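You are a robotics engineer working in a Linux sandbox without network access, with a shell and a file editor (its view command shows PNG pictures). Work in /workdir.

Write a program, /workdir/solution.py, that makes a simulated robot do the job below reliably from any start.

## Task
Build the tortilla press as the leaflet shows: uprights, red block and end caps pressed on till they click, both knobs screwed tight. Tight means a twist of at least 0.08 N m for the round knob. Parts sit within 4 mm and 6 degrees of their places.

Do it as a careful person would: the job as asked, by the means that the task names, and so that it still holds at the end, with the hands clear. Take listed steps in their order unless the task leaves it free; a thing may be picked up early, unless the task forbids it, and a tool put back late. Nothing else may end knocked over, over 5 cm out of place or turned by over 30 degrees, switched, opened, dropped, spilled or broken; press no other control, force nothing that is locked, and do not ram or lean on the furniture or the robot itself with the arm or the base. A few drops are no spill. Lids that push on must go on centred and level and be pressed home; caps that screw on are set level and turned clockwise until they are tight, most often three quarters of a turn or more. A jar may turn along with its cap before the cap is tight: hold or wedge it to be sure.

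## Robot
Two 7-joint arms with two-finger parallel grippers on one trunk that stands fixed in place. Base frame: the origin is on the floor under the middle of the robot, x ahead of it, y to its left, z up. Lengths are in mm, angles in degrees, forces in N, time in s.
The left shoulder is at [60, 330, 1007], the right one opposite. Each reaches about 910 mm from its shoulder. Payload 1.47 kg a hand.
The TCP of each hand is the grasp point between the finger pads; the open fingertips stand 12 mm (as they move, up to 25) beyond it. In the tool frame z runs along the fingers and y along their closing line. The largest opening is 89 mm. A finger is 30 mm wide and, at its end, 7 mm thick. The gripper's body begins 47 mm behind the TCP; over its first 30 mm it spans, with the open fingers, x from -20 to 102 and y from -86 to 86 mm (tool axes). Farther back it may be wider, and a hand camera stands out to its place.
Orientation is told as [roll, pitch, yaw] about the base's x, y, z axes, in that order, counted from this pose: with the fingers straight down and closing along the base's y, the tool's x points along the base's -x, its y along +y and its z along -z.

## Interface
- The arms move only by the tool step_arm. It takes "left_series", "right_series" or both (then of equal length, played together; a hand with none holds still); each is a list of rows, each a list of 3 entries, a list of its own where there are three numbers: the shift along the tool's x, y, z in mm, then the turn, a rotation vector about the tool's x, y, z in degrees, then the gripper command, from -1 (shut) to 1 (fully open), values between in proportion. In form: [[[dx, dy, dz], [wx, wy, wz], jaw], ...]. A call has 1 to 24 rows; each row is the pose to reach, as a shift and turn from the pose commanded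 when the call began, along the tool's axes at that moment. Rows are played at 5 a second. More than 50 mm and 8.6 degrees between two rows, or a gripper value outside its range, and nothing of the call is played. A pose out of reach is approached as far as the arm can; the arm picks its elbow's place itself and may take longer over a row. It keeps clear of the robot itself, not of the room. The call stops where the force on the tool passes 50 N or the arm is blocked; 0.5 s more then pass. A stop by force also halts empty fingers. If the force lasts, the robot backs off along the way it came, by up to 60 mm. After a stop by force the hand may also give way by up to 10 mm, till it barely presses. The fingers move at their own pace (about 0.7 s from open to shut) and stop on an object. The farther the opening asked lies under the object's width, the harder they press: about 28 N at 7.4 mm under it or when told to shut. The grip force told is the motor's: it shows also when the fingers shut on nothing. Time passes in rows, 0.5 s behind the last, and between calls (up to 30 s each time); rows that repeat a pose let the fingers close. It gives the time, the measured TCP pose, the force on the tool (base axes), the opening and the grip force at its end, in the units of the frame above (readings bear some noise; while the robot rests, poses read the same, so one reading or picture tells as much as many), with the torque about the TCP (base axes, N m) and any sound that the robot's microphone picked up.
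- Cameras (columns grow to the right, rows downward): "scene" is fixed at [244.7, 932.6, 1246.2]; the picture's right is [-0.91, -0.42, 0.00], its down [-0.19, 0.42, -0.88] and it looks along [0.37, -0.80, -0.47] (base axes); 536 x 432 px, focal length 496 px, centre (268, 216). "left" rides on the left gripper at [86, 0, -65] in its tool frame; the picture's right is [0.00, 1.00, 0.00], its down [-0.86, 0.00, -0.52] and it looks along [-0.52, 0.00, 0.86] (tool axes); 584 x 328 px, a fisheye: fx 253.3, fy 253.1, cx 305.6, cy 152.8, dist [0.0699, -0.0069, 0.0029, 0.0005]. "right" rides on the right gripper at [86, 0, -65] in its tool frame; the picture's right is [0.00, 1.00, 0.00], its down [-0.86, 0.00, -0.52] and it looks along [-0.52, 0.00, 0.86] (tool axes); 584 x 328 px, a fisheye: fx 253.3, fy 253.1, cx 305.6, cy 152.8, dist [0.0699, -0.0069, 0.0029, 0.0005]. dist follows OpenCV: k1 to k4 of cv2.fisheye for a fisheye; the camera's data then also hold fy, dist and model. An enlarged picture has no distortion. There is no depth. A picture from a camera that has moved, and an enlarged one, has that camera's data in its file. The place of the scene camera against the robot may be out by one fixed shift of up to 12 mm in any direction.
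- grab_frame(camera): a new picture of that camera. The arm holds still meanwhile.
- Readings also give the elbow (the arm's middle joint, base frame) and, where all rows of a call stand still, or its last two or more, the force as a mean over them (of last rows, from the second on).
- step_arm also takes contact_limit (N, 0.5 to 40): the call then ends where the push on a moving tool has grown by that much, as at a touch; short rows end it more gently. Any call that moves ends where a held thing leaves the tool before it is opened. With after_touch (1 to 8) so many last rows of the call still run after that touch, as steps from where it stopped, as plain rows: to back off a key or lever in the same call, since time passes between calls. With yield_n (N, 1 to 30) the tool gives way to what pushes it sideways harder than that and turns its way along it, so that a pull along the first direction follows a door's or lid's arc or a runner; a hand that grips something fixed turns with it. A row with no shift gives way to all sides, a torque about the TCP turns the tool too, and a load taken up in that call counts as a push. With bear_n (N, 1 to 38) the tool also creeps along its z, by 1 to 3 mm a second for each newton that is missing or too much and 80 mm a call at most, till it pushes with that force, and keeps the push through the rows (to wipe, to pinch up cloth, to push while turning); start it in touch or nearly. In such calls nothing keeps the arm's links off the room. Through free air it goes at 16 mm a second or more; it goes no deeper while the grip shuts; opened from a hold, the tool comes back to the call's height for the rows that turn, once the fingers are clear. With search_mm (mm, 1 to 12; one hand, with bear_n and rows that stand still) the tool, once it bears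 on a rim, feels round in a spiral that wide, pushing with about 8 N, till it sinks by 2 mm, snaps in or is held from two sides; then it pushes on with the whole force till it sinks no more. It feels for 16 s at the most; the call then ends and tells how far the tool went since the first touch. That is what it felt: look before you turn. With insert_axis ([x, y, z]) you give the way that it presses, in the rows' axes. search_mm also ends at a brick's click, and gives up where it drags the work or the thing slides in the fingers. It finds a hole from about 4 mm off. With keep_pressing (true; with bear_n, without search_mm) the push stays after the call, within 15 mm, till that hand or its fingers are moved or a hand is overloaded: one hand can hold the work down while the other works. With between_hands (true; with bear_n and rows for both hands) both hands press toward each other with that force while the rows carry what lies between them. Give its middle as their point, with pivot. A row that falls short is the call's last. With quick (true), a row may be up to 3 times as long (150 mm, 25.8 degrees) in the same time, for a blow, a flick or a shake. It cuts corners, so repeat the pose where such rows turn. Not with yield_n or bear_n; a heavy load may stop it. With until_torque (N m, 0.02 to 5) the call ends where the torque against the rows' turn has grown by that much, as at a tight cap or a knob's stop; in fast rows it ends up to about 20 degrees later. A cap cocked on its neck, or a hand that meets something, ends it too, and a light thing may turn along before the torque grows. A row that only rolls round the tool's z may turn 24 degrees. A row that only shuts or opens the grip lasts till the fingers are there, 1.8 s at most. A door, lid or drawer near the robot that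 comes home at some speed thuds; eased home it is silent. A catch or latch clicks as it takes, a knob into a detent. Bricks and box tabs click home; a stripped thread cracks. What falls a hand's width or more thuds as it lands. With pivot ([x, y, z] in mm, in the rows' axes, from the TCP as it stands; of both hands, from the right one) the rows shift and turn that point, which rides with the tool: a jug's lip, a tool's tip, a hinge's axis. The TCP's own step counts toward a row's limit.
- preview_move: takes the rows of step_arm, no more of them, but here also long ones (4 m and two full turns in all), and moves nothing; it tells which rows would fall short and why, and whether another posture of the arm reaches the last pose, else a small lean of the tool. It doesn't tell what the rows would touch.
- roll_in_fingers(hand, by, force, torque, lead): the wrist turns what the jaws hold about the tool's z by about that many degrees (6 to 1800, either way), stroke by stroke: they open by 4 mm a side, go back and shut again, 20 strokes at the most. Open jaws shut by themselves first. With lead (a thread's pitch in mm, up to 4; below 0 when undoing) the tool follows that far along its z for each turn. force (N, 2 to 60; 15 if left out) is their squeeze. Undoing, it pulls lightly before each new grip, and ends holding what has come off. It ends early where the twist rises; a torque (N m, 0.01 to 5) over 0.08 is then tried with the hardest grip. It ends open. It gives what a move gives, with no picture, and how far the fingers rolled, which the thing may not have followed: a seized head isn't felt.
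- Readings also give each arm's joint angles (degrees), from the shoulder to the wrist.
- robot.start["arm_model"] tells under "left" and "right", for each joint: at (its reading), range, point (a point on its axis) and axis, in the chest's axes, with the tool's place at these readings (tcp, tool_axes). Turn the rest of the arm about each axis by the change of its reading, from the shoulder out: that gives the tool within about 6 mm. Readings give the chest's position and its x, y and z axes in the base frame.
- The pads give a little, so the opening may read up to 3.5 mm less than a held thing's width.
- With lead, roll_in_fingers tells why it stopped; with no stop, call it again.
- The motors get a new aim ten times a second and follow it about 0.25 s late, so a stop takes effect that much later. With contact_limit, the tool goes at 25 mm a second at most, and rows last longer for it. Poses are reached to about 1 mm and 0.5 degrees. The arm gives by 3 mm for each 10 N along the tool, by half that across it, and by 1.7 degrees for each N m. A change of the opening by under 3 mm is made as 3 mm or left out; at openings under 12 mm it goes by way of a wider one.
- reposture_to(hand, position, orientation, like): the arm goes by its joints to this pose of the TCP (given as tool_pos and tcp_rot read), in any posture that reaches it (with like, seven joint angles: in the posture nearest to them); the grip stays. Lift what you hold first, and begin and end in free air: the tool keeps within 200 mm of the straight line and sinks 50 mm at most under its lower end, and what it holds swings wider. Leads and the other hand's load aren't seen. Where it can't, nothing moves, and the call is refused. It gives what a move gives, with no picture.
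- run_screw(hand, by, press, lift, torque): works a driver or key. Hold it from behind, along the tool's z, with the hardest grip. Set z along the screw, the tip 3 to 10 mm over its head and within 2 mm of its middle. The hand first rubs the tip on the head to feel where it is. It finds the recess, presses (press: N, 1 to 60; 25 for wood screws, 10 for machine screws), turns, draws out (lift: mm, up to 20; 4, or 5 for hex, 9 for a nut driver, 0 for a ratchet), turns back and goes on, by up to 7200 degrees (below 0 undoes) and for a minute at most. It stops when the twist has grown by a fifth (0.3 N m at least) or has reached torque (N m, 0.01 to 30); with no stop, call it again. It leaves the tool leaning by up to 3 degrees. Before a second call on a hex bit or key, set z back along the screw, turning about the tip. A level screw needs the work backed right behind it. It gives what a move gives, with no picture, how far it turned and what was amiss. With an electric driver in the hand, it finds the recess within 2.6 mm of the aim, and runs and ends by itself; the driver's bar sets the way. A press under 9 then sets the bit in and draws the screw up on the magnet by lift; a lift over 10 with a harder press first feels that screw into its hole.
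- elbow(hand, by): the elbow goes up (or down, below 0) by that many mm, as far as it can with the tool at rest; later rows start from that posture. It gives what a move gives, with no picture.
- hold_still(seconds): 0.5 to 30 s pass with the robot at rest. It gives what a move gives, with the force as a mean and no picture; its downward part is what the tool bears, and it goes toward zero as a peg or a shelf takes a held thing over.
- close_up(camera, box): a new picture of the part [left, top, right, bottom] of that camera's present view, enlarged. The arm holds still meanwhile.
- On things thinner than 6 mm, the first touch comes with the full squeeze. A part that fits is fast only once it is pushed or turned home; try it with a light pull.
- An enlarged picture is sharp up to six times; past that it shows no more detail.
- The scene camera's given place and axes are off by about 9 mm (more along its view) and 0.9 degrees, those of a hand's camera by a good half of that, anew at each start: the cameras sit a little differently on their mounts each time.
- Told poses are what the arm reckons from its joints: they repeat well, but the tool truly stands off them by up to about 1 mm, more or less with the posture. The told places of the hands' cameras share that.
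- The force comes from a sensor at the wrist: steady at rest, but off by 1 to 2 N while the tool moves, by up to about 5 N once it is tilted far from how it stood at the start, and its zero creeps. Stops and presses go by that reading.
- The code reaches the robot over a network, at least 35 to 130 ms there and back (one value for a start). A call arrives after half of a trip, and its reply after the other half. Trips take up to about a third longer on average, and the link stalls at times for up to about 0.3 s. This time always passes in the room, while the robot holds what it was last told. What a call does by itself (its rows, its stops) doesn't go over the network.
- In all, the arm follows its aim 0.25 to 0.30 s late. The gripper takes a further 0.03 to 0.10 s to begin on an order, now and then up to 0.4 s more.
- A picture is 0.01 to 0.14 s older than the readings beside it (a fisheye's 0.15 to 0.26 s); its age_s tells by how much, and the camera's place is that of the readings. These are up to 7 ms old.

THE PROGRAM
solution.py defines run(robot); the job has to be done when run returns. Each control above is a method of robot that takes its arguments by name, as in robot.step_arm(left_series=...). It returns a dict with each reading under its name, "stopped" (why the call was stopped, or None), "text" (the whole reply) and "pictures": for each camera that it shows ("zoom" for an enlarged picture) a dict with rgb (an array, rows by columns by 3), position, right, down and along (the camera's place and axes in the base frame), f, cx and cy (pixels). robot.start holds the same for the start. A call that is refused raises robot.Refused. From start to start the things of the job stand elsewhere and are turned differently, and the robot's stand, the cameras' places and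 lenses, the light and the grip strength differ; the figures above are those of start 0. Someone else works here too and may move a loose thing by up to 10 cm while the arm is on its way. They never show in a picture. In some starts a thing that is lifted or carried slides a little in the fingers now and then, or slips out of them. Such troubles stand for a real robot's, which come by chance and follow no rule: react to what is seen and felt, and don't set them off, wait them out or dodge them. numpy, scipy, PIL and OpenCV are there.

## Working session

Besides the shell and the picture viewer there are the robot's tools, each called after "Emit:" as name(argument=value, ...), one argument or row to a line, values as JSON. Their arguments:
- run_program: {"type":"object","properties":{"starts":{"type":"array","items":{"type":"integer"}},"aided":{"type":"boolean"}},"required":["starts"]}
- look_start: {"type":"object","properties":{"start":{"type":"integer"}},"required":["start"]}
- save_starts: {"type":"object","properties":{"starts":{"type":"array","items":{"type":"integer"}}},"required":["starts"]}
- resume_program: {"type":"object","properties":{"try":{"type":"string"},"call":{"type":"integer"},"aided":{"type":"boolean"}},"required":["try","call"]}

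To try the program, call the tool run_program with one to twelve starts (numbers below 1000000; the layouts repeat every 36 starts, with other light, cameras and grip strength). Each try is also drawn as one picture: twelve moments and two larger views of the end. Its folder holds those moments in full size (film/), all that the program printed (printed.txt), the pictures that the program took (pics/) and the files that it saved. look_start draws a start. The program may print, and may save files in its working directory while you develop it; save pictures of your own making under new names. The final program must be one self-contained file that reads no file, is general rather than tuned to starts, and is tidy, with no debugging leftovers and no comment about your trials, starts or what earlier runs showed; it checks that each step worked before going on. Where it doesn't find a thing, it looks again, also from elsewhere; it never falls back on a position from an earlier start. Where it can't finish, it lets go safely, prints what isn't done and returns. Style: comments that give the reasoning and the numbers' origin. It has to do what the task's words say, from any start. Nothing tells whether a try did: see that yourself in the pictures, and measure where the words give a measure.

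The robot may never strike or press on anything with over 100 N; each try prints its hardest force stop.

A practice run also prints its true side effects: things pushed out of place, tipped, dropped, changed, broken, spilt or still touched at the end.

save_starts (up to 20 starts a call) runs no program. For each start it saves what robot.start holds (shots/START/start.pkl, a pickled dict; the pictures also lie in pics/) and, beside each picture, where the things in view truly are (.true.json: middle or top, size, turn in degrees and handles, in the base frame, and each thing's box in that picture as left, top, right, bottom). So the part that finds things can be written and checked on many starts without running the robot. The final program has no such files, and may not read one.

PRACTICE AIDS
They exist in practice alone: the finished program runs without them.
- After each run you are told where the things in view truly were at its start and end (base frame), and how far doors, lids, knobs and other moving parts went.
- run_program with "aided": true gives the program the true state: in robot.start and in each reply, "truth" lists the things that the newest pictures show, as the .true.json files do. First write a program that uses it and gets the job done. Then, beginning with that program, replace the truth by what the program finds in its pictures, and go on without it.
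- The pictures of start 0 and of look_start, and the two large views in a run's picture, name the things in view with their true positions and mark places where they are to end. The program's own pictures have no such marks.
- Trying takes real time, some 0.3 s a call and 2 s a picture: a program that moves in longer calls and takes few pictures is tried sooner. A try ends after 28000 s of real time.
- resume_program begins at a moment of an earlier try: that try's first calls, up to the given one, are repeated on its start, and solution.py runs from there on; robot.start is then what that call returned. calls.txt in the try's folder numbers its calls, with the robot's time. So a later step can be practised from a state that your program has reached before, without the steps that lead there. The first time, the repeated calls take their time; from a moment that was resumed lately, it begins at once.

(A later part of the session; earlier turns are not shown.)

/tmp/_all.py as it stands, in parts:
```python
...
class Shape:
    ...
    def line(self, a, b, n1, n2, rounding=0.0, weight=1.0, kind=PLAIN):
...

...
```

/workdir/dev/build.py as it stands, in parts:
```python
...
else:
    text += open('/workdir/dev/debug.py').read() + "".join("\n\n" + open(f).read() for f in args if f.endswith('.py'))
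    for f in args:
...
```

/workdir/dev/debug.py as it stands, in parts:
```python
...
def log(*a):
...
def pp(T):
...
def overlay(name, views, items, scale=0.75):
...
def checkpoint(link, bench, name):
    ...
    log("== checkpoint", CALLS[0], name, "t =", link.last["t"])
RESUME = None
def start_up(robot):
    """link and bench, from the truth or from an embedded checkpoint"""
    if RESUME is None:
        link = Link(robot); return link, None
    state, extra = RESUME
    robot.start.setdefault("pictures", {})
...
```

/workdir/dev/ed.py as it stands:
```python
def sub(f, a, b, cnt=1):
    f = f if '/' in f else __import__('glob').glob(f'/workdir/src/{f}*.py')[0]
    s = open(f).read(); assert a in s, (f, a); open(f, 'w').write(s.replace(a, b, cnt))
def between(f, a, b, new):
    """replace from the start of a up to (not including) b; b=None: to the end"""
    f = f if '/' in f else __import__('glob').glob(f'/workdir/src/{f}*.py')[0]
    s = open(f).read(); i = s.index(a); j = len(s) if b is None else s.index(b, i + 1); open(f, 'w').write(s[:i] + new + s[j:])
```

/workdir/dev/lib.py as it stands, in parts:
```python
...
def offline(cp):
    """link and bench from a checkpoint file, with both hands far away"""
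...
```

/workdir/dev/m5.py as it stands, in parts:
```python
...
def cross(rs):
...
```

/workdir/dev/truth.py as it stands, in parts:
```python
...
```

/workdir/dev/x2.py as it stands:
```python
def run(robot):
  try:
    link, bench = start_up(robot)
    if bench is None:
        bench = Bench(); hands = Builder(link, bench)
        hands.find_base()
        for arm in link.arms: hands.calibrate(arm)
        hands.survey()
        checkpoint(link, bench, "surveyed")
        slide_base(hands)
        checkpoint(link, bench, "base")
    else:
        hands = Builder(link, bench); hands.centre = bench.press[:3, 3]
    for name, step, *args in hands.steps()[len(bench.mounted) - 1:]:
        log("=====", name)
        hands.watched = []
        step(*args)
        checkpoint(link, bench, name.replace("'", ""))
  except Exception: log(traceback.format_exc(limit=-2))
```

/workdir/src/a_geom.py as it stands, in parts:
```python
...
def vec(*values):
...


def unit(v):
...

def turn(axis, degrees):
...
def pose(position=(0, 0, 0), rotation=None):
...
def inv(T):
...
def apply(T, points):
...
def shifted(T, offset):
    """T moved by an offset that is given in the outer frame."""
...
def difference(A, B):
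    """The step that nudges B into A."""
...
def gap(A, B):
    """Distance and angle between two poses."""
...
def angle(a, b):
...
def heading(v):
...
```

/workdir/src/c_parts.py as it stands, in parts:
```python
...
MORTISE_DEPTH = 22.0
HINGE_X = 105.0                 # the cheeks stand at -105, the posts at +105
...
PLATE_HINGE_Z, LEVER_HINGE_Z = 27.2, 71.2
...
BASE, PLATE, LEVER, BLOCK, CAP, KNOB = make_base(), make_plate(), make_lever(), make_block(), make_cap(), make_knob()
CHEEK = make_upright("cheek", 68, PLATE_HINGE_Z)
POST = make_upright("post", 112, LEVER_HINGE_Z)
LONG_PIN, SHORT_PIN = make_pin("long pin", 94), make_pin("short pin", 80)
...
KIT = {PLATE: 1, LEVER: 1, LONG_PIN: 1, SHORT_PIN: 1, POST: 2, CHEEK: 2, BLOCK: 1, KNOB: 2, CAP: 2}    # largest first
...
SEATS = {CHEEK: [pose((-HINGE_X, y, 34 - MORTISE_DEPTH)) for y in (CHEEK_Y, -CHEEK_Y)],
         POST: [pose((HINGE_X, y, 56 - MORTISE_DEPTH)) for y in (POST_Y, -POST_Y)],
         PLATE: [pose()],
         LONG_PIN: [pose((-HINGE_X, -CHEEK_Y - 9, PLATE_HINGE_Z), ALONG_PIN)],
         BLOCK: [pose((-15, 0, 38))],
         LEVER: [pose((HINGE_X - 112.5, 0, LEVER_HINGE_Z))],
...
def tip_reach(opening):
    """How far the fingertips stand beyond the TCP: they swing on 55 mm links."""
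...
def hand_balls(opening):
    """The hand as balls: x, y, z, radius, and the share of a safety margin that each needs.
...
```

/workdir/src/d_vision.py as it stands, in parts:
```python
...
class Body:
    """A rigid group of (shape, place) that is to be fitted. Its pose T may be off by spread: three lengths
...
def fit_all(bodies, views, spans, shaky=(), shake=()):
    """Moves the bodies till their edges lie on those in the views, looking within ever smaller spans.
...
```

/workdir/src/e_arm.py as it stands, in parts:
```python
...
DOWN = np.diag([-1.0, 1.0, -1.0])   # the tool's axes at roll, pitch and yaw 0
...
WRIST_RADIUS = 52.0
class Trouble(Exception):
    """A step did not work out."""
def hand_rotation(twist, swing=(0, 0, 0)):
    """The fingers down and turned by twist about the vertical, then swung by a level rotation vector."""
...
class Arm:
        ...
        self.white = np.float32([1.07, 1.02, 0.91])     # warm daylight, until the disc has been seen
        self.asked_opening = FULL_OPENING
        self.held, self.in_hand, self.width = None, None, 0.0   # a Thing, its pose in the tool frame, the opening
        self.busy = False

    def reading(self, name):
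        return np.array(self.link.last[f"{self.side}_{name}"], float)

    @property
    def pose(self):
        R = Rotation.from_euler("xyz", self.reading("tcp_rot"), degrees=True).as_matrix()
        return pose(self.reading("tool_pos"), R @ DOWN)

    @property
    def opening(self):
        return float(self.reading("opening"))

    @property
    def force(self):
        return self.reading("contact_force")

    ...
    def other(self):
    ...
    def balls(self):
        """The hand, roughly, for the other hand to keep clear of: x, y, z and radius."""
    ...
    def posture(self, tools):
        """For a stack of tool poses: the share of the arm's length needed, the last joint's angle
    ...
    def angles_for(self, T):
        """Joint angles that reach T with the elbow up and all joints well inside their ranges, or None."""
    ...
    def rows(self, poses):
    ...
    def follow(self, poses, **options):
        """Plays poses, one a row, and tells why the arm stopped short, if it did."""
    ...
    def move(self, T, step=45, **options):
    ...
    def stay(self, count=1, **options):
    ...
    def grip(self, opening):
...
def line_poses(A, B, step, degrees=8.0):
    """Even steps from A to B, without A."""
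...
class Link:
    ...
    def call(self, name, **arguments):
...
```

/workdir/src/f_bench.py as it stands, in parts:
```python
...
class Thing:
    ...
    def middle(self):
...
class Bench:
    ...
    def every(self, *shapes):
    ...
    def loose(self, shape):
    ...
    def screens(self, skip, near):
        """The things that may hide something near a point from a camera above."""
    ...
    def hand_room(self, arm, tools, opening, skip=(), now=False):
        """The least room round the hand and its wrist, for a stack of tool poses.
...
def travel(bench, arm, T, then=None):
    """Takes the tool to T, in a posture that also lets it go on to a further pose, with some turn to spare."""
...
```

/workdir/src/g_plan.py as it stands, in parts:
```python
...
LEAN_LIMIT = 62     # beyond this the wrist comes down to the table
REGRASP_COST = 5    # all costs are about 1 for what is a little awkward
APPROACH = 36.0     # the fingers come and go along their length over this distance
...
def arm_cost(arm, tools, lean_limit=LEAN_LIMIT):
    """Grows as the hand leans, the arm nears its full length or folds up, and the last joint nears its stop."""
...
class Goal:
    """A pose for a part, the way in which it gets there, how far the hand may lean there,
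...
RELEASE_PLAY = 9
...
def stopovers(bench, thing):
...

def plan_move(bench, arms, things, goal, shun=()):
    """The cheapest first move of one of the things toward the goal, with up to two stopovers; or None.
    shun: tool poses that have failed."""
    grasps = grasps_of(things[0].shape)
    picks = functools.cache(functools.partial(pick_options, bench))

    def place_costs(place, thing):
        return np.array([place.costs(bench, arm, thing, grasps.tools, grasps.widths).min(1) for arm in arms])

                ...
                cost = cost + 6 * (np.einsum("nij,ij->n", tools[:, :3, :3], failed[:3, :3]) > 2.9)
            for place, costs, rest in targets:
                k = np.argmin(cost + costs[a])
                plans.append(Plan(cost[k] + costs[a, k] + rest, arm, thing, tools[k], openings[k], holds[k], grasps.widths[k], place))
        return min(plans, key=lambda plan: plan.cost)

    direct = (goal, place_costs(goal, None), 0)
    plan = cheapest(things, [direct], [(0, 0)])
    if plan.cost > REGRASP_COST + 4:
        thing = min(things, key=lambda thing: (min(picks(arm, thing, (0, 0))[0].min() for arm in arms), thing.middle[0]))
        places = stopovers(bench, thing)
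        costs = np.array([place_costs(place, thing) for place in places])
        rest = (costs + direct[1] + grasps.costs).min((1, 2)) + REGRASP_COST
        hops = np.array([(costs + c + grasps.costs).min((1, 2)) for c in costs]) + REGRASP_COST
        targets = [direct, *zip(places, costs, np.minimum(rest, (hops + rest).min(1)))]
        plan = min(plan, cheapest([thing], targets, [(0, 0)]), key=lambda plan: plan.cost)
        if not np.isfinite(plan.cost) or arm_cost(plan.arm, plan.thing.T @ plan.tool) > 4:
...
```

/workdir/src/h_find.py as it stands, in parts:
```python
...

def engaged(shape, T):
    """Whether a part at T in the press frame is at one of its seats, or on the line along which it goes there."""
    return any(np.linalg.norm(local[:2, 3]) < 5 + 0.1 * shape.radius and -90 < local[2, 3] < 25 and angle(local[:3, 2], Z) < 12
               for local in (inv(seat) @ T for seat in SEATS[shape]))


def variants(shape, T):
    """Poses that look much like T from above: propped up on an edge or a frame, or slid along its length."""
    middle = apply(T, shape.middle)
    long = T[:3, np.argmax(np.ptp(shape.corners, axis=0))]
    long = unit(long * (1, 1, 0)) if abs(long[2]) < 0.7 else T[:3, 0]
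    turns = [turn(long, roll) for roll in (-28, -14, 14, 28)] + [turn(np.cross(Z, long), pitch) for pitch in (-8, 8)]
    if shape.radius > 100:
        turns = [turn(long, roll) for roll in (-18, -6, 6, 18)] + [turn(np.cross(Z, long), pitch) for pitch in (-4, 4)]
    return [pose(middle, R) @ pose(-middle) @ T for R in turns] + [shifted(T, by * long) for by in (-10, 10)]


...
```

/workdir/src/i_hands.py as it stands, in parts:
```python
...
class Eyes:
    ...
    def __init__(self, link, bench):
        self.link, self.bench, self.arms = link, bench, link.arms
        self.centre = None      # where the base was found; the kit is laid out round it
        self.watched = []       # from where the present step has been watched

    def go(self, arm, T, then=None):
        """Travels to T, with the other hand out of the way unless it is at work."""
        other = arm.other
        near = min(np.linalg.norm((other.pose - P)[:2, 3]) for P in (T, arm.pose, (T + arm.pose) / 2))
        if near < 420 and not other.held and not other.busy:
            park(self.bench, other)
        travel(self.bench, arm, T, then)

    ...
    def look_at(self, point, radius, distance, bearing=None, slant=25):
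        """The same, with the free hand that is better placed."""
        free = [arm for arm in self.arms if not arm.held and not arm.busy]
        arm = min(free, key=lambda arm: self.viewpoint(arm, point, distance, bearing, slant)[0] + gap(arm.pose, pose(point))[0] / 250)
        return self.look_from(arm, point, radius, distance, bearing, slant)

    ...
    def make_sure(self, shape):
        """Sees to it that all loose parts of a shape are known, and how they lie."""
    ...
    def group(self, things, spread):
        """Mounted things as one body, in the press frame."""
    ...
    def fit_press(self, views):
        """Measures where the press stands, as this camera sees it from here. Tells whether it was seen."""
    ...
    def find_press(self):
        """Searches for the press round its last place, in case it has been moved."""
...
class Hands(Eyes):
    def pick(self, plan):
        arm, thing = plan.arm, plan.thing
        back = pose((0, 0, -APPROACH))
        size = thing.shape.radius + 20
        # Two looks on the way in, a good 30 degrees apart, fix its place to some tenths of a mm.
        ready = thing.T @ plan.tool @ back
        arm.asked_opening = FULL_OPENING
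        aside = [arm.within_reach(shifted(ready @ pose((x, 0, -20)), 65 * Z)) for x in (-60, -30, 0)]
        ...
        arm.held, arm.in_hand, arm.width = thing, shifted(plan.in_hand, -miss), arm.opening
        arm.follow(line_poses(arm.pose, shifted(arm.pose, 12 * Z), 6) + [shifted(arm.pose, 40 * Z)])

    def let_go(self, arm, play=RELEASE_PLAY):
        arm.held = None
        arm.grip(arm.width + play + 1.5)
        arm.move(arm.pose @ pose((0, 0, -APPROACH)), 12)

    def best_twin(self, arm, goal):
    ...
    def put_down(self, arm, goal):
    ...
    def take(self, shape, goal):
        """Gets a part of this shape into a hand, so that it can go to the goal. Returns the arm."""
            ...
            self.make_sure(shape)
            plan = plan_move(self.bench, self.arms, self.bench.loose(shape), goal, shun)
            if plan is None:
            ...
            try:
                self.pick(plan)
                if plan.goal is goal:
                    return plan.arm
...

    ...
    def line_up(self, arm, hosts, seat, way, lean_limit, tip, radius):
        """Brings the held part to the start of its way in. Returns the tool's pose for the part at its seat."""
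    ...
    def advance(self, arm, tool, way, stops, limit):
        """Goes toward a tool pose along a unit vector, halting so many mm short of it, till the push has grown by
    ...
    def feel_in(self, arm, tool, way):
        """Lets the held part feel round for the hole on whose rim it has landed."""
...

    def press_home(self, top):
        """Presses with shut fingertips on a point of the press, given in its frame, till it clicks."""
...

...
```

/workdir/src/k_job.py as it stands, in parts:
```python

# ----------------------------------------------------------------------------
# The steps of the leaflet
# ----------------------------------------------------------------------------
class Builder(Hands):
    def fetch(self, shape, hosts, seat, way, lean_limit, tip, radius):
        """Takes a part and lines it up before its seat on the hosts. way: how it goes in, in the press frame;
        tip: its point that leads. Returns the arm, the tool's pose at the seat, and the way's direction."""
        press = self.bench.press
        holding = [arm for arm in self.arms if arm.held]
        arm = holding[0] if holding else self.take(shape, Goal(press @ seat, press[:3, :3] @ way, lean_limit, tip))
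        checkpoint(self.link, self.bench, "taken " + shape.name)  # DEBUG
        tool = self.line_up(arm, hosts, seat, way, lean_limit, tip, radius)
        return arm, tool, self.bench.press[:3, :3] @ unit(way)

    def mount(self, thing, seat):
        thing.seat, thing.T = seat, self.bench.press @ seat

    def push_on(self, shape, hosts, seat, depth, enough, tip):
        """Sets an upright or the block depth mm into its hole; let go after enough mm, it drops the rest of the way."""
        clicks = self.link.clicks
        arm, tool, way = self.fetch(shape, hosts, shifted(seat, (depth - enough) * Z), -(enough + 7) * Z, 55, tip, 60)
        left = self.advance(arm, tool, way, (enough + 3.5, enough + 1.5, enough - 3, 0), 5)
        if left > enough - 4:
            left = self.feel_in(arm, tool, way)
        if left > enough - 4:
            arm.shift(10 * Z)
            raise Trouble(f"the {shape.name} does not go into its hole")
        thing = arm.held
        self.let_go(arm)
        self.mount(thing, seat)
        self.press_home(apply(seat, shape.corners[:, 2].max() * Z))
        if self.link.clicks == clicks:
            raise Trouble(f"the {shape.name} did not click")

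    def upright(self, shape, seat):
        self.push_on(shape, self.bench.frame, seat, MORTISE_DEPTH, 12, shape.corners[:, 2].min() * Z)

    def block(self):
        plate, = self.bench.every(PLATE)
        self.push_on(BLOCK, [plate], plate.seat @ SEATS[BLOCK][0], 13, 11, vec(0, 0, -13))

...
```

```bash
cd /workdir && cat > /tmp/e1.py <<'EOF'
exec(open('/workdir/dev/ed.py').read())
between('e', "    def balls(self):", "    def posture(", '''    def balls(self):
        """Hand and forearm, roughly, for the other hand to keep clear of: x, y, z and radius."""
        hand = np.array([(0, 0, 8, 24), (0, 0, -20, 34), (0, 30, -55, 38), (0, -30, -55, 38), (0, 0, -110, 60),
                         (0, 0, -170, 48), (0, 0, -220, 48), (0, 0, -270, 48), (90, 0, -72, 24), (55, 0, -100, 20)], float)
        wrist = apply(self.links(self.reading("joint angles"))[5], self.model["point"][5])
        forearm = np.c_[np.linspace(wrist, self.reading("elbow"), 7), np.full(7, WRIST_RADIUS)]
        return np.r_[np.c_[apply(self.pose, hand[:, :3]), hand[:, 3]], forearm]

''')
between('e', "    def tool_at(", "    def angles_for(", '''    def links(self, angles):
        """How each link stands at these joint angles, against the model."""
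        model = self.model
        turns = turn(unit(np.array(model["axis"])), (angles - model["at"])[:, None])
        joints = [pose(point - R @ point, R) for point, R in zip(np.array(model["point"]), turns)]
        return list(itertools.accumulate(joints, np.matmul, initial=self.chest))

    def tool_at(self, angles):
        """The tool's pose at these joint angles, to about 6 mm."""
        return self.links(angles)[-1] @ pose(self.model["tcp"], np.array(self.model["tool_axes"]).T)

''')
EOF
python3 /tmp/e1.py; python3 - <<'EOF'
exec(open('/workdir/dev/lib.py').read())
link, bench = offline('runs/021_start7/cp_0872_backed.json')
L, R = link.arms
link.last["right_tool_pos"]=[629.2, 91.8, 823.8]; link.last["right_tcp_rot"]=[0.1, 13.7, -174.4]; q=vec(34, 48, 7, 74, -17, 48, 42); link.last["right_joint angles"]=q
link.last["right_elbow"]=apply(R.links(q)[3], R.model["point"][3]); print(np.round(R.balls()))
def P(p, r): return pose(p, Rotation.from_euler("xyz", r, degrees=True).as_matrix() @ DOWN)
def cl(T):
    b = hand_balls(0); pts = np.r_[apply(T, b[:, :3]), L.posture(T)[2][None]]; rad = np.r_[b[:, 3], 52]
    d = np.linalg.norm(pts[:, None] - R.balls()[None, :, :3], axis=-1) - rad[:, None] - R.balls()[:, 3]
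    i, j = np.unravel_index(d.argmin(), d.shape); return round(d.min()), (np.r_[b, [[0]*5]][i, :3].tolist(), int(j))
for name, p, r in (("a", [460.3,93.6], [-14.6,32.2,115.8]), ("b", [456.9,86.7],[5.7,34.6,151.8]), ("ok", [463.5, 80], [-30.9,-34.5,-99.8])):
    print(name, [cl(P(p+[z], r)) for z in (981, 940, 900, 860, 815)])
EOF
grep "^#86[5-9]\|^#87[0-2]" runs/021_start7/calls_log.txt | sed 's/F=.*q=/q=/' | cut -c1-300
```

```text
[[ 631.   92.  816.   24.]
 [ 624.   91.  843.   34.]
 [ 619.   61.  877.   38.]
 [ 613.  120.  877.   38.]
 [ 603.   89.  931.   60.]
 [ 589.   88.  989.   48.]
 [ 577.   87. 1038.   48.]
 [ 566.   86. 1086.   48.]
 [ 699.   99.  915.   24.]
 [ 659.   95.  934.   20.]
 [ 518.   33. 1050.   52.]
 [ 476.   -3. 1069.   52.]
 [ 434.  -39. 1088.   52.]
 [ 392.  -75. 1107.   52.]
 [ 350. -111. 1126.   52.]
 [ 308. -147. 1145.   52.]
 [ 266. -183. 1164.   52.]]
a [(-14, ([90.0, 0.0, -72.0], 11)), (-13, ([90.0, 0.0, -72.0], 10)), (1, ([90.0, 0.0, -72.0], 10)), (30, ([90.0, 0.0, -72.0], 10)), (67, ([90.0, 0.0, -72.0], 4))]
b [(-6, ([90.0, 0.0, -72.0], 10)), (-20, ([90.0, 0.0, -72.0], 10)), (-6, ([90.0, 0.0, -72.0], 10)), (23, ([90.0, 0.0, -72.0], 10)), (33, ([90.0, 0.0, -72.0], 4))]
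ok [(-43, ([0.0, 25.0, -120.0], 6)), (-40, ([0.0, 25.0, -120.0], 6)), (-37, ([0.0, 25.0, -120.0], 5)), (-40, ([0.0, 25.0, -120.0], 4)), (-33, ([0.0, 0.0, -160.0], 4))]
#865 t=1258.1 preview_move {'left_series': 24} || left hand would fall short: row 3, 4, 5, 6, 7, 8, 9, 10, 11, 12, 13, 14, 15, 16, 17, 18, 19, 20, 21, 22, 23, 24 (row 3: the arm would meet the other arm; short by 1.0 mm and 15.0 degrees; another posture of the arm reaches the last pose)
#866 t=1258.1 preview_move {'left_series': 24} || left hand would fall short: row 18, 19, 20, 21, 22, 23, 24 (row 18: the arm would meet the other arm; short by 0.0 mm and 149.0 degrees; another posture of the arm reaches the last pose)
#867 t=1259.5 step_arm {'left_series': 1} l p=[459.3, 91.1, 981.0] r=[-22.8, 27.4, 114.3] q=[17, -20, 15, 150, -1, 16, -27]
#868 t=1261.9 reposture_to {'hand': 'left', 'position': [463.58, 80.06, 980.98], 'orientation': [30.94, -34.47, -99.81], 'like': [32.12, 7.2, -1.23, 141.12, 124.49, 19.13, 1.1]} l p=[464.5, 79.4, 981.6] r=[31.1, -34.7, -100.0] q=[-18, -25, 45, 145, 81, 34, 56]
#869 t=1261.9 preview_move {'left_series': 7} || every row is in reach
#870 t=1263.4 step_arm {'left_series': 4} l p=[462.3, 81.1, 822.9] r=[30.9, -34.2, -99.5] q=[-16, 11, 47, 139, 131, 12, -10]
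#871 t=1265.6 step_arm {'left_series': 8, 'contact_limit': 3} l p=[471.6, 81.4, 823.2] r=[30.8, -34.1, -99.5] q=[-16, 13, 47, 137, 129, 12, -10]
#872 t=1268.8 step_arm {'left_series': 10, 'contact_limit': 3} l p=[480.9, 83.0, 823.5] r=[30.5, -34.6, -99.8] q=[-17, 14, 47, 136, 125, 11, -7] || stopped in row 10 (left hand): the force on the tool changed by as much as was asked; the commanded pose now lies on the row's line, as far along as the
```

```bash
cd /workdir
cat > /tmp/e1.py <<'EOF'
exec(open('/workdir/dev/ed.py').read())
between('h', "def engaged(", "def variants", '''def engaged(shape, T, seats=None):
    """Whether a part at T in the press frame is at one of its seats, or well on its way into it."""
    low, high = (-shape.corners[:, 2].max() + 3, 3) if shape in (LONG_PIN, SHORT_PIN) else (-3, ENTRY[shape] - 2)
    return any(np.linalg.norm(local[:2, 3]) < 4 + 0.05 * shape.radius and low < local[2, 3] < high and angle(local[:3, 2], Z) < 10
               and min(gap(local, twin)[1] for twin in shape.twins) < (50 if shape in (LONG_PIN, SHORT_PIN, CAP) else 15)
               for local in (inv(seat) @ T for seat in seats or SEATS[shape]))


''')
sub('c', "\n\n\n# ----------------------------------------------------------------------------\n# The hand,", '''
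# How far from its seat each part begins to enter; the pins do so by their length.
ENTRY = {CHEEK: MORTISE_DEPTH, POST: MORTISE_DEPTH, PLATE: 32, LEVER: 32, BLOCK: 13, CAP: 12, KNOB: 11}


# ----------------------------------------------------------------------------
# The hand,''')
sub('g', "def plan_move(bench, arms, things, goal, shun=()):", "def plan_move(bench, arms, things, goal, shun=(), stops=True):")
sub('g', "    if plan.cost > REGRASP_COST + 4:", "    if plan.cost > REGRASP_COST + 4 and stops:")
sub('i', "        if near < 420 and not other.held and not other.busy:", "        if near < 420 and not other.busy:")
sub('i', """    def go(self, arm, T, then=None):""", """    @property
    def free(self):
        return [arm for arm in self.arms if not arm.held and not arm.busy]

    def go(self, arm, T, then=None):""")
sub('i', """        free = [arm for arm in self.arms if not arm.held and not arm.busy]
        arm = min(free, key""", """        arm = min(self.free, key""")
sub('i', "    def pick(self, plan):", "    def grasp(self, plan):")
sub('i', """        arm.follow(line_poses(arm.pose, shifted(arm.pose, 12 * Z), 6) + [shifted(arm.pose, 40 * Z)])
""", "")
sub('i', """                self.pick(plan)
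""", """                self.grasp(plan)
                plan.arm.follow([shifted(plan.arm.pose, up * Z) for up in (6, 12, 24, 45)])
""")
sub('i', "            plan = plan_move(self.bench, self.arms, self.bench.loose(shape), goal, shun)", "            plan = plan_move(self.bench, self.arms, self.bench.loose(shape), goal, shun)")
between('i', "    def press_home(", None, '''    @contextlib.contextmanager
    def way_out(self, arm):
        """If what is done in here goes wrong, the hand goes back the way it came."""
        start = arm.pose
        try:
            yield
        except Trouble:
            arm.move(start, 4, contact_limit=25)
            raise

    def press_down(self, top, clicks):
        """Presses with shut fingertips on a point of the press, given in its frame, till there is a click more."""
        bench = self.bench
        tools = np.array([bench.press @ pose(top + tip_reach(0) * Z, hand_rotation(twist)) for twist in (0, 180)])
        costs = [np.minimum(arm_cost(arm, tools), 99) + [max(gap(T, arm.pose)) / 100 for T in tools] for arm in self.arms]
        a, k = np.unravel_index(np.argmin(costs), (2, 2))
        arm, tool = self.arms[a], tools[k]
        arm.asked_opening = 0
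        self.go(arm, shifted(tool, 30 * Z), tool)
        with self.way_out(arm):
            if self.advance(arm, tool, -Z, (14, -4), 4) < 20:
                for force in (14, 26, 38):      # push fits take up to about 35 N
                    if self.link.clicks == clicks:
                        arm.stay(5, bear_n=force)
                        log("   bear", force, difference(arm.pose, tool), arm.force, self.link.clicks - clicks)  # DEBUG
        arm.shift(35 * Z)

    def pusher(self, arm, point, way):
        """Takes a hand with shut fingertips near a point, to push it along a level way. Returns the pose at the touch."""
        bench, tools, back = self.bench, [], pose((0, 0, -110))
        for twist, bearing, tilt in itertools.product(range(0, 360, 30), range(-75, 76, 15), (15, 25, 35, 45, 55)):
            R = hand_rotation(twist, tilt * np.cross(turn(Z, bearing) @ way, Z))
            ahead = R.T @ way
            # The tips are 30 x 14 mm. A corner of them touches, or the whole of an edge that lies square to the way.
            touch = np.r_[(15, 7) * np.tanh(6 * ahead[:2]), tip_reach(0)]
            depth = np.abs(ahead[:2]) @ (15, 7) - ahead[:2] @ touch[:2]
            tools.append(pose(point - R @ touch - depth * way, R))
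        tools = np.array(tools)
        near = pose(-14 * way) @ tools
        apart = np.minimum(*(bench.hand_room(arm, stack, 0, bench.things) for stack in (tools, near @ back)))
        costs = arm_cost(arm, tools) + arm_cost(arm, near @ back) / 2 + 0.3 / np.maximum(tools[:, :3, 2] @ way, 0.01)
        costs += np.where((bench.hand_room(arm, near, 0) > 8) & (apart > 5), 50 / np.maximum(apart, 1), np.inf)
        arm.asked_opening = 0
        for k in np.argsort(costs)[:30:5]:
            log("  pusher", costs[k], pp(tools[k]), apart[k])  # DEBUG
            with contextlib.suppress(Trouble):
                if np.isfinite(costs[k]):
                    # It comes along its fingers: straight above, the other arm's wrist may be in the way.
                    self.go(arm, near[k] @ back, tools[k])
                    travel(bench, arm, near[k])
                    return tools[k]
        raise Trouble(f"the {arm.side} hand cannot get there to push")

    def squeeze(self, arm, way, idle):
        """Pushes along a way in small steps till there is a click, while the other hand holds against it.
        idle: the forces that both hands read when free."""
        hands, ways, clicks = (arm, arm.other), (way, -way), self.link.clicks

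        def pushes():
            return vec(*((free - hand.force) @ along for hand, along, free in zip(hands, ways, idle)))

        def step(lengths):
            self.link.call("step_arm", **{hand.side + "_series": hand.rows([shifted(hand.pose, length * along)] * 2)
                                          for hand, along, length in zip(hands, ways, lengths)})
            log("   squeeze", np.array(lengths), pushes(), arm.pose[:3, 3], arm.other.pose[:3, 3], self.link.clicks - clicks)  # DEBUG

        for _ in range(24):
            push, hold = pushes()
            if self.link.clicks > clicks or push > 40:      # push fits take up to about 35 N
                break
            # An arm gives by about 0.4 mm for each N. Holding with 2 N more keeps the pin's head on its upright.
            step((1.5, np.clip(0.4 * (push + 2 - hold) + 1.5 * (push > 3), -2, 3)))
        for _ in range(4):      # both have to ease off together, or the one would shove the press
            if pushes().max() > 3.5:
                step(-0.35 * np.maximum(pushes() - 1, 0))

    def measure(self, things, spot, radius, bearings):
        """Looks at the press from the given sides of it, and measures how it stands and how the things lie on it."""
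        bench = self.bench
        for lost in (False, True):
            if lost:
                self.find_press()
            views = [self.look_at(apply(bench.press, spot), radius, 120 + radius, heading(bench.press[:3, 0]) + bearing, 30)
                     for bearing in bearings]
            if self.fit_press(views):
                break
        bodies = [self.group(bench.frame, (1, 1, 1, 0.2, 0.2, 0.4))]
        for thing in things:    # each may have swung about its hinge
            hinge = pose(apply(thing.seat, HINGES[thing.shape]))
            tries = [Body([(thing.shape, inv(hinge) @ thing.seat)], bench.press @ hinge @ pose(rotation=turn(Z, yaw)),
                          (2, 1.5, 0.7, 0.4, 0.5, 1.5), bench.screens([thing], thing.middle)) for yaw in (0, -2, 2)]
            fit_all(tries, views, (5, 2.5, 1.5))
            bodies.append(max(tries, key=lambda body: body.score))
        fit_all(bodies, views, (2.5, 1.2), [[view] for view in views], (1, 1, 1, 0.2, 0.2, 0.2))
        overlay("measure", views, [(s, body.T @ p) for body in bodies for s, p in body.members])  # DEBUG
        for thing, body in zip(things, bodies[1:]):
            log("  measure", thing.shape.name, body.score, pp(inv(SEATS[thing.shape][0]) @ inv(bodies[0].T) @ body.T @ body.members[0][1]), bodies[0].score)  # DEBUG
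            if body.score < 0.35:
                raise Trouble(f"the {thing.shape.name} is not where it was put")
            thing.seat = inv(bodies[0].T) @ body.T @ body.members[0][1]
        bench.press = bodies[0].T
''')
sub('c', "# How far from its seat each part begins", "HINGES = {PLATE: vec(-HINGE_X, 0, PLATE_HINGE_Z), LEVER: vec(112.5, 0, 0)}     # in their own frames\n# How far from its seat each part begins")
open('/workdir/src/k_job.py', 'w').write('''

# ----------------------------------------------------------------------------
# The steps of the leaflet
# ----------------------------------------------------------------------------
class Builder(Hands):
    def started(self, shape, seat):
        """A loose part of this shape that an earlier attempt has left on its way into the seat, or None."""
        if len(self.free) == 2:
            self.make_sure(shape)
            for thing in self.bench.loose(shape):
                if engaged(shape, inv(self.bench.press) @ thing.T, [seat]):
                    return thing
        return None

    def fetch(self, shape, hosts, seat, way, lean_limit, tip, radius):
        """Takes a part and lines it up before its seat on the hosts. way: how it goes in, in the press frame;
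        tip: its point that leads. Returns the arm, the tool's pose at the seat, and the way's direction."""
        press = self.bench.press
        holding = [arm for arm in self.arms if arm.held]
        arm = holding[0] if holding else self.take(shape, Goal(press @ seat, press[:3, :3] @ way, lean_limit, tip))
        checkpoint(self.link, self.bench, "taken " + shape.name)  # DEBUG
        tool = self.line_up(arm, hosts, seat, way, lean_limit, tip, radius)
        return arm, tool, self.bench.press[:3, :3] @ unit(way)

    def mount(self, thing, seat):
        thing.seat, thing.T = seat, self.bench.press @ seat

    def push_on(self, shape, seat):
        """Sets an upright or the block 11 mm into its hole, lets it drop the rest of the way, and presses it home."""
        hosts = self.bench.every(PLATE) if shape is BLOCK else self.bench.frame
        seat, (foot, top) = hosts[0].seat @ seat, np.sort(shape.corners[:, 2])[[0, -1]]
        thing = self.started(shape, seat)
        if not thing:
            arm, tool, way = self.fetch(shape, hosts, shifted(seat, (ENTRY[shape] - 11) * Z), -18 * Z, 55, foot * Z, 60)
            with self.way_out(arm):
                left = self.advance(arm, tool, way, (14.5, 12.5, 8, 0), 8)
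                if left > 8:
                    left = self.feel_in(arm, tool, way)
                if left > 8:
                    raise Trouble(f"the {shape.name} does not go into its hole")
            thing = self.let_go(arm)
        thing.T = self.bench.press @ seat
        self.press_down(apply(seat, top * Z), self.clicks)
        if self.link.clicks == self.clicks:
            raise Trouble(f"the {shape.name} did not click")
        self.mount(thing, seat)

    def lay(self, shape, seat):
        """Lays the plate or the lever between its uprights. Caught on one, it turns in the fingers at 3 N."""
        thing = self.started(shape, seat)
        if not thing:
            arm, tool, way = self.fetch(shape, self.bench.frame, seat, -39 * Z, 16, HINGES[shape], 100)
            with self.way_out(arm):
                if self.advance(arm, tool, way, (36, 33, 30, 27, 16, 6, 2.5, -3), 2) > 5:
                    raise Trouble(f"the {shape.name} does not go between the uprights")
            thing = self.let_go(arm)
        self.mount(thing, seat)
        try:
            self.straighten(thing, 0.9)
        except Trouble:
            thing.seat = None
            raise

    def straighten(self, thing, play):
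        """Sees to it that the plate or the lever lies within play mm of its hinge line and 1.5 mm of the middle line.
        Between their uprights both can swing by 3 degrees."""
        bench, shape = self.bench, thing.shape
        seat, hinge = SEATS[shape][0], HINGES[shape]
        points = np.array([hinge, hinge * (-0.6, 0, 1)])
        for tries in range(4):
            self.measure([thing], apply(seat, hinge * (0.3, 0, 1)), 135, (-90, 90))
            errors = apply(thing.seat, points) - apply(seat, points)
            log("  errors", errors)  # DEBUG
            if abs(errors[0, 0]) < play + 0.2 * tries and abs(errors[1, 1]) < 1.5 + 0.3 * tries:
                return
            plan = plan_move(bench, self.free, [thing], Goal(bench.press @ seat, 0 * Z, 31), stops=False)
            if plan is None or tries == 3:
                break
            self.grasp(plan)
            shift = apply(bench.press, apply(seat, points)) - apply(bench.press, apply(thing.seat, points))
            swing = np.degrees((errors[1, 1] - errors[0, 1]) / (points[0, 0] - points[1, 0]))
            pivot = apply(thing.T, hinge)
            tool = pose(pivot + shift[0] * (1, 1, 0), turn(Z, swing)) @ pose(-pivot) @ plan.arm.pose
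            for _ in range(4):      # each move ends up to 0.7 mm off its aim
                plan.arm.move(tool, 1, contact_limit=12)
                log("   nudge", difference(plan.arm.pose, tool), plan.arm.force)  # DEBUG
                if np.linalg.norm((plan.arm.pose - tool)[:2, 3]) < 0.4:
                    break
            self.let_go(plan.arm)
            self.mount(thing, seat)
        raise Trouble(f"the {shape.name} does not lie straight")

    def pin(self, shape, seat):
        """Slides a pin through two uprights and what lies between them, halfway between their holes."""
        bench, length = self.bench, shape.corners[:, 2].max()
        host, = bench.every(PLATE if shape is LONG_PIN else LEVER)
        if self.failures:
            self.straighten(host, 0.6)
        thing = self.started(shape, seat)
        if thing:
            arm, way = self.free[int(thing.middle[1] < 0)], bench.press[:3, 1]
            short = (apply(bench.press @ seat, 0 * Z) - thing.T[:3, 3]) @ way
            tool = shifted(self.pusher(arm, apply(thing.T, -16 * Z), way), short * way)
            left = self.advance(arm, tool, way, (*np.arange(short, 4, -12), -2), 7)
            arm.move(shifted(arm.pose, -12 * way) @ pose((0, 0, -30)))
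            if left > 4:
                raise Trouble(f"the {shape.name} is stuck")
        else:
            aim = shifted(seat, 0.5 * (apply(host.seat, HINGES[host.shape]) - seat[:3, 3]) * X)
            arm, tool, way = self.fetch(shape, bench.frame, aim, (length + 7) * Y, 20, length * Z, 80)
            stops = np.r_[length + 4, length + 1.5, np.arange(length - 4, 4, -11), -1]
            with self.way_out(arm):
                left = self.advance(arm, tool, way, stops, 6)
                for _ in range(2):
                    if left > 3:
                        left = self.feel_in(arm, tool, way)
                        left = self.advance(arm, tool, way, stops[stops < left - 1], 6)
                if left > 3:
                    raise Trouble(f"the {shape.name} does not go through")
            thing = self.let_go(arm)
        self.mount(thing, seat)

    def cap(self, shape, seat):
        """Presses a cap onto the end of its pin, while the other hand backs the pin's head."""
        bench = self.bench
        pin = min(bench.every(LONG_PIN, SHORT_PIN), key=lambda pin: gap(pin.seat, seat)[0])
        thing, way = self.started(CAP, seat), -bench.press[:3, 1]
        if thing:   # it hangs on the pin already, so fingertips will do
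            arm = self.arms[int(thing.middle[1] < 0)]
            tool = self.pusher(arm, apply(thing.T, 18 * Z), way)
            stops = (8, -3)
        else:
            arm, tool, way = self.fetch(CAP, bench.frame, seat, -19 * Y, 20, 0 * Z, 45)
            stops = (16, 13.5, 9, 4, -2)
        other, arm.busy = arm.other, True
        backing = self.pusher(other, apply(pin.T, -16 * Z), -way)
        idle = arm.force, other.force
        with self.way_out(other), self.way_out(arm):
            self.advance(other, backing, -way, (7, -3), 2.5)
            checkpoint(self.link, self.bench, "backed")  # DEBUG
            left = self.advance(arm, tool, way, stops, 4)
            if left > 10 and not thing:
                left = self.feel_in(arm, tool, way)
            if left > 10:
                raise Trouble("the cap does not go onto its pin")
            self.squeeze(arm, way, idle)
        other.follow([shifted(other.pose, 14 * way) @ pose((0, 0, -back)) for back in (0, 40, 80)])
        if thing:
            arm.move(shifted(arm.pose, -12 * way) @ pose((0, 0, -30)))
        thing, arm.busy = thing or self.let_go(arm), False
        if self.link.clicks == self.clicks:
            raise Trouble("the cap did not click")
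        self.mount(thing, seat)
        self.measure([], 0 * Z, 150, (-90,))

    def knob(self, shape, seat):
        host, = self.bench.every(LEVER if seat[2, 3] > 50 else PLATE)
        self.straighten(host, 3)
        seat = host.seat @ inv(SEATS[host.shape][0]) @ seat
        arm, tool, way = self.fetch(KNOB, [host], seat, -18 * Z, 3, 0 * Z, 45)
        self.advance(arm, tool, way, (15, 12.5, 8, 0), 4)
        checkpoint(self.link, self.bench, "knob set")  # DEBUG
        reply = self.link.call("roll_in_fingers", hand=arm.side, by=720, torque=0.15, lead=1.0)
        log(reply["text"][-600:], difference(arm.pose, tool))  # DEBUG
        self.mount(self.let_go(arm), seat)

    def steps(self):
        names = {CAP: ("the short pin's cap", "the long pin's cap"), KNOB: ("the lever's knob", "the plate's knob")}
        order = ((CHEEK, self.push_on), (POST, self.push_on), (PLATE, self.lay), (LONG_PIN, self.pin), (BLOCK, self.push_on),
                 (LEVER, self.lay), (SHORT_PIN, self.pin), (CAP, self.cap), (KNOB, self.knob))
        for shape, step in order:
            usual = [f"the {which} {shape.name}" for which in ("first", "second")] if KIT[shape] > 1 else [f"the {shape.name}"]
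            for name, seat in zip(names.get(shape, usual), SEATS[shape]):
                yield name, functools.partial(step, shape, seat)

    def attempt(self, name, step):
        """Does a step. After a failure it looks at the press anew; after two, a held part is laid down and taken again."""
        bench, self.watched, self.clicks = self.bench, [], self.link.clicks
        for self.failures in range(7):
            try:
                if self.failures:
                    self.measure([], 0 * Z, 170, (-90,))
                for arm in self.arms:
                    if arm.held and self.failures and self.failures % 2 == 0:
                        self.lay_aside(arm)
                return step()
            except Trouble as trouble:
                print(f"{name}: {trouble}")
                log("TROUBLE", name, trouble)  # DEBUG
                stop_on_trouble()  # DEBUG
                for arm in self.arms:
                    arm.busy = False
        raise Trouble("it failed again and again")
''')
sub('i', """        arm.held = None
        arm.grip(arm.width + play + 1.5)
        arm.move(arm.pose @ pose((0, 0, -APPROACH)), 12)
""", """        thing, arm.held = arm.held, None
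        thing.sure = False
        arm.grip(arm.width + RELEASE_PLAY + 1.5)
        arm.move(arm.pose @ pose((0, 0, -APPROACH)), 12)
        return thing
""")
sub('i', "    def let_go(self, arm, play=RELEASE_PLAY):", "    def let_go(self, arm):")
sub('i', """        thing = arm.held
        self.let_go(arm)
        thing.T = T
""", """        self.let_go(arm).T = T

    def lay_aside(self, arm):
        \"\"\"Puts the held part down on a free spot, whichever way up suits the hand.\"\"\"
        tools = (np.array(arm.held.shape.twins) @ inv(arm.in_hand))[None]
        places = [Goal(place.T, lean_limit=LEAN_LIMIT + 10) for place in stopovers(self.bench, arm.held)]
        self.put_down(arm, min(places, key=lambda place: place.costs(self.bench, arm, arm.held, tools, [arm.width]).min()))
""")
sub('i', "        self.watched = []       # from where the present step has been watched\n", """        # Of the present step: from where it has been watched, how often it has failed, and the clicks before it.
        self.watched, self.failures, self.clicks = [], 0, 0
""")
between('/workdir/dev/x2.py', "    for name, step, *args", "  except", '''    for name, step in list(hands.steps())[len(bench.mounted) - 1:]:
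        log("=====", name)
        hands.attempt(name, step)
        checkpoint(link, bench, name.replace("'", ""))
''')
sub('/workdir/dev/debug.py', "RESUME = None\n", "RESUME = None\nTROUBLES = [0, 3]\ndef stop_on_trouble():\n    TROUBLES[0] += 1\n    if TROUBLES[0] >= TROUBLES[1]: raise RuntimeError('enough troubles')\n")
EOF
python3 /tmp/e1.py && python3 dev/build.py dev/x2.py runs/021_start7/cp_0896_the_long_pins_cap.json
```

```text
2409 lines
```

Emit:
resume_program(
  try="021_start7",
  call=896,
)

```text
start 7: the program ran to its end; ended at 1543 s after 158 calls; force stops 0; side effects: none; picture: runs/022_start7/film.png
truly, at the start (base frame, mm): press base middle [640.0, 4.0, 757.0], turned 75.0 degrees; press plate middle [707.0, 443.0, 769.0], turned -179.0 degrees; press lever middle [599.0, -425.0, 768.0], turned 166.0 degrees; long pin middle [643.0, -267.0, 760.0], turned -90.0 degrees; short pin middle [637.0, -321.0, 760.0], turned -90.0 degrees; short cheek middle [725.0, 322.0, 759.0], turned 148.0 degrees; short cheek middle [487.0, 255.0, 759.0], turned -108.0 degrees; tall post middle [833.0, -278.0, 755.0], turned 132.0 degrees; tall post middle [772.0, -201.0, 749.0], turned -105.0 degrees; pressure block middle [730.0, 248.0, 769.0], turned 0.0 degrees; red end cap middle [518.0, -267.0, 760.0], turned -90.0 degrees; red end cap middle [519.0, -321.0, 760.0], turned -90.0 degrees; round knob middle [480.0, 317.0, 766.0], turned -150.0 degrees; round knob middle [560.0, 474.0, 756.0], turned -70.0 degrees; press plate board middle [640.0, 335.0, 750.0], turned -90.0 degrees; press lever board middle [635.0, -355.0, 750.0], turned -90.0 degrees
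truly, at the end (base frame, mm): press base middle [559.0, -20.0, 757.0], turned -83.0 degrees; press plate middle [558.0, 2.0, 793.0], turned -82.0 degrees; press lever middle [557.0, -11.0, 851.0], turned -83.0 degrees; long pin middle [544.0, 83.0, 800.0], turned -83.0 degrees; short pin middle [570.0, -124.0, 845.0], turned -83.0 degrees; short cheek middle [514.0, 80.0, 786.0], turned 97.0 degrees; short cheek middle [578.0, 88.0, 786.0], turned 97.0 degrees; tall post middle [547.0, -127.0, 808.0], turned 97.0 degrees; tall post middle [597.0, -121.0, 808.0], turned 97.0 degrees; pressure block middle [559.0, -5.0, 816.0], turned -84.0 degrees; red end cap middle [615.0, -118.0, 845.0], turned -83.0 degrees; red end cap middle [596.0, 89.0, 800.0], turned -83.0 degrees; round knob middle [544.0, 98.0, 878.0], turned -150.0 degrees; round knob middle [560.0, 474.0, 756.0], turned -70.0 degrees; cork rest middle [730.0, 248.0, 758.0], turned -90.0 degrees; press leaflet middle [932.0, -18.0, 873.0], turned -91.0 degrees
the lever's knob: the base is nowhere to be seen
the plate's knob: the plate does not lie straight
the plate's knob: the plate does not lie straight
```

```bash
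cd /workdir && dev/lg 022 7 110 250 | grep -v "^left_\|^right_\|^chest"
```

```text
===== the lever's knob
unwind left [-21.8 6.1 51.1 141.7 117.3 14.9 4.1] False
 press [0 -1.4 0.7 -0.5 0 0.1] 0.23
find press 0.30 [-1.6 -2.5 -0.8 0 -0.2 0.7]
find press 0.36 [0.9 -2.8 -0.3 0.1 0.1 -1.1]
TROUBLE the lever's knob the base is nowhere to be seen
 press [-0.6 -1.9 -0.3 0 0.1 0.4] 0.42
 press [-2.3 -0.3 -0.1 0 0 -0.2] 0.31
find press 0.53 [-5.3 -1.1 0.6 -0.3 0.2 1.1]
unwind right [-93.5 -72.5 69.9 89 71.8 109.3 171.4] False
 press [-1.9 0 -0.9 0.2 -0.2 -1.3] 0.74
 measure lever 0.86 [-1 -0.3 -0.4][-1.9 0.1 0.4] 0.71
 errors [-1 0.5 -0.6 -1 -0.8 -0.2]
unwind left [18.9 17.5 -33.7 127.4 3.8 25.4 -150.7] False
inspect knob 2 0.88 [560.1 473.6 740.1][0.8 -0.6 -15.3] (1.62 42.89)
unwind left [-30.4 17.2 11.6 121.5 17.3 36.3 102] False
inspect knob 2 0.85 [479.8 316.4 750.4][-0.1 0.1 30.8] (1.16 15.08)
plan knob left 1.81 [479.8 316.5 788][179.9 0.1 15.8] 46.00 True
unwind left [90.4 -87.3 -81.2 138.7 -82.6 78.8 -175.6] False
 flat 0.89 0.90 [-0.7 -0.1 -0.3 -0.2 1.5 4.5]
 pick fit 0.89 [0.2 0.5 -0.1 0.2 0 -9.6]
 grip 29.60 30 [0.1 -0.2 -0.2 0.3 0.2 0.1]
== checkpoint 1007 taken knob t = 1447.20
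 watch (1.27 2.46 220 68) [0.9 0.4 1 1.2 0.9 2.9]
 slid 0.86 0.92 [0.7 0.2 0.8 -0.2 -0.6 0.1]
 compare [-0.3 0.2 0.2 -0.5 0.8 0] 0.85 host [-0.6 0.4 -1.1 0.2 0 0.3] 0.84 cam [0.6 -1.1 -1.3 0.1 0.1 0.1]
 slid 0.92 0.92 [0.9 0.7 0.1 -0.4 -0.3 0]
 compare [-1.3 0.1 0.9 -0.3 0.2 0] 0.88 host [-1.5 0.2 -0.7 -0.2 -0.1 0.1] 0.81 cam [0.8 -1.3 -1.9 0.1 0.2 0.1]
 advance 15 [0.7 -0.3 14.9] [0.1 0.3 0] [0.2 0.1 0.3] False
 advance 12.50 [0.2 0.3 11.6] [0.1 0.3 0] [0.3 0 0.4] False
 advance 8 [0.2 0.1 8.8] [0.1 0.3 -0.1] [0.2 0.1 0.2] False
 advance 0 [0.2 0.9 6.7] [-0.1 -0.1 -0.1] [0.8 0 1.1] True
== checkpoint 1025 knob set t = 1469.00
ing: 44.1
fingers rolled: 720.0
strokes: 5 [-1.1 0 5 -6.4 1.1 -179]
== checkpoint 1028 the levers knob t = 1512.30
===== the plate's knob
 press [-1.2 0.3 -0.6 -0.2 0.1 0.3] 0.75
 measure plate 0.72 [0.2 2.3 1.8][0.3 -0.1 0.8] 0.71
 errors [0.2 0.7 1.6 0.2 3.1 2]
TROUBLE the plate's knob the plate does not lie straight
unwind left [26.4 30.3 5 77.4 -2.8 72.5 46.6] False
 press [0.7 0.2 1.1 0.2 -0.2 0] 0.74
 press [0.1 -0.3 -0.1 -0.1 0 -0.1] 0.77
 measure plate 0.71 [0.2 2.2 1.9][0.3 0 0.9] 0.73
 errors [0.2 0.5 1.9 0.2 3.1 1.9]
TROUBLE the plate's knob the plate does not lie straight
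Traceback (most recent call last):
 File "solution.py", line 2235, in knob
 self.straighten(host, 3)
 File "solution.py", line 2168, in straighten
 raise Trouble(f"the {shape.name} does not lie straight")
<run_path>.Trouble: the plate does not lie straight
During handling of the above exception, another exception occurred:
Traceback (most recent call last):
 File "solution.py", line 2267, in attempt
 stop_on_trouble() # DEBUG
 File "solution.py", line 2343, in stop_on_trouble
 if TROUBLES[0] >= TROUBLES[1]: raise RuntimeError('enough troubles')
RuntimeError: enough troubles
```

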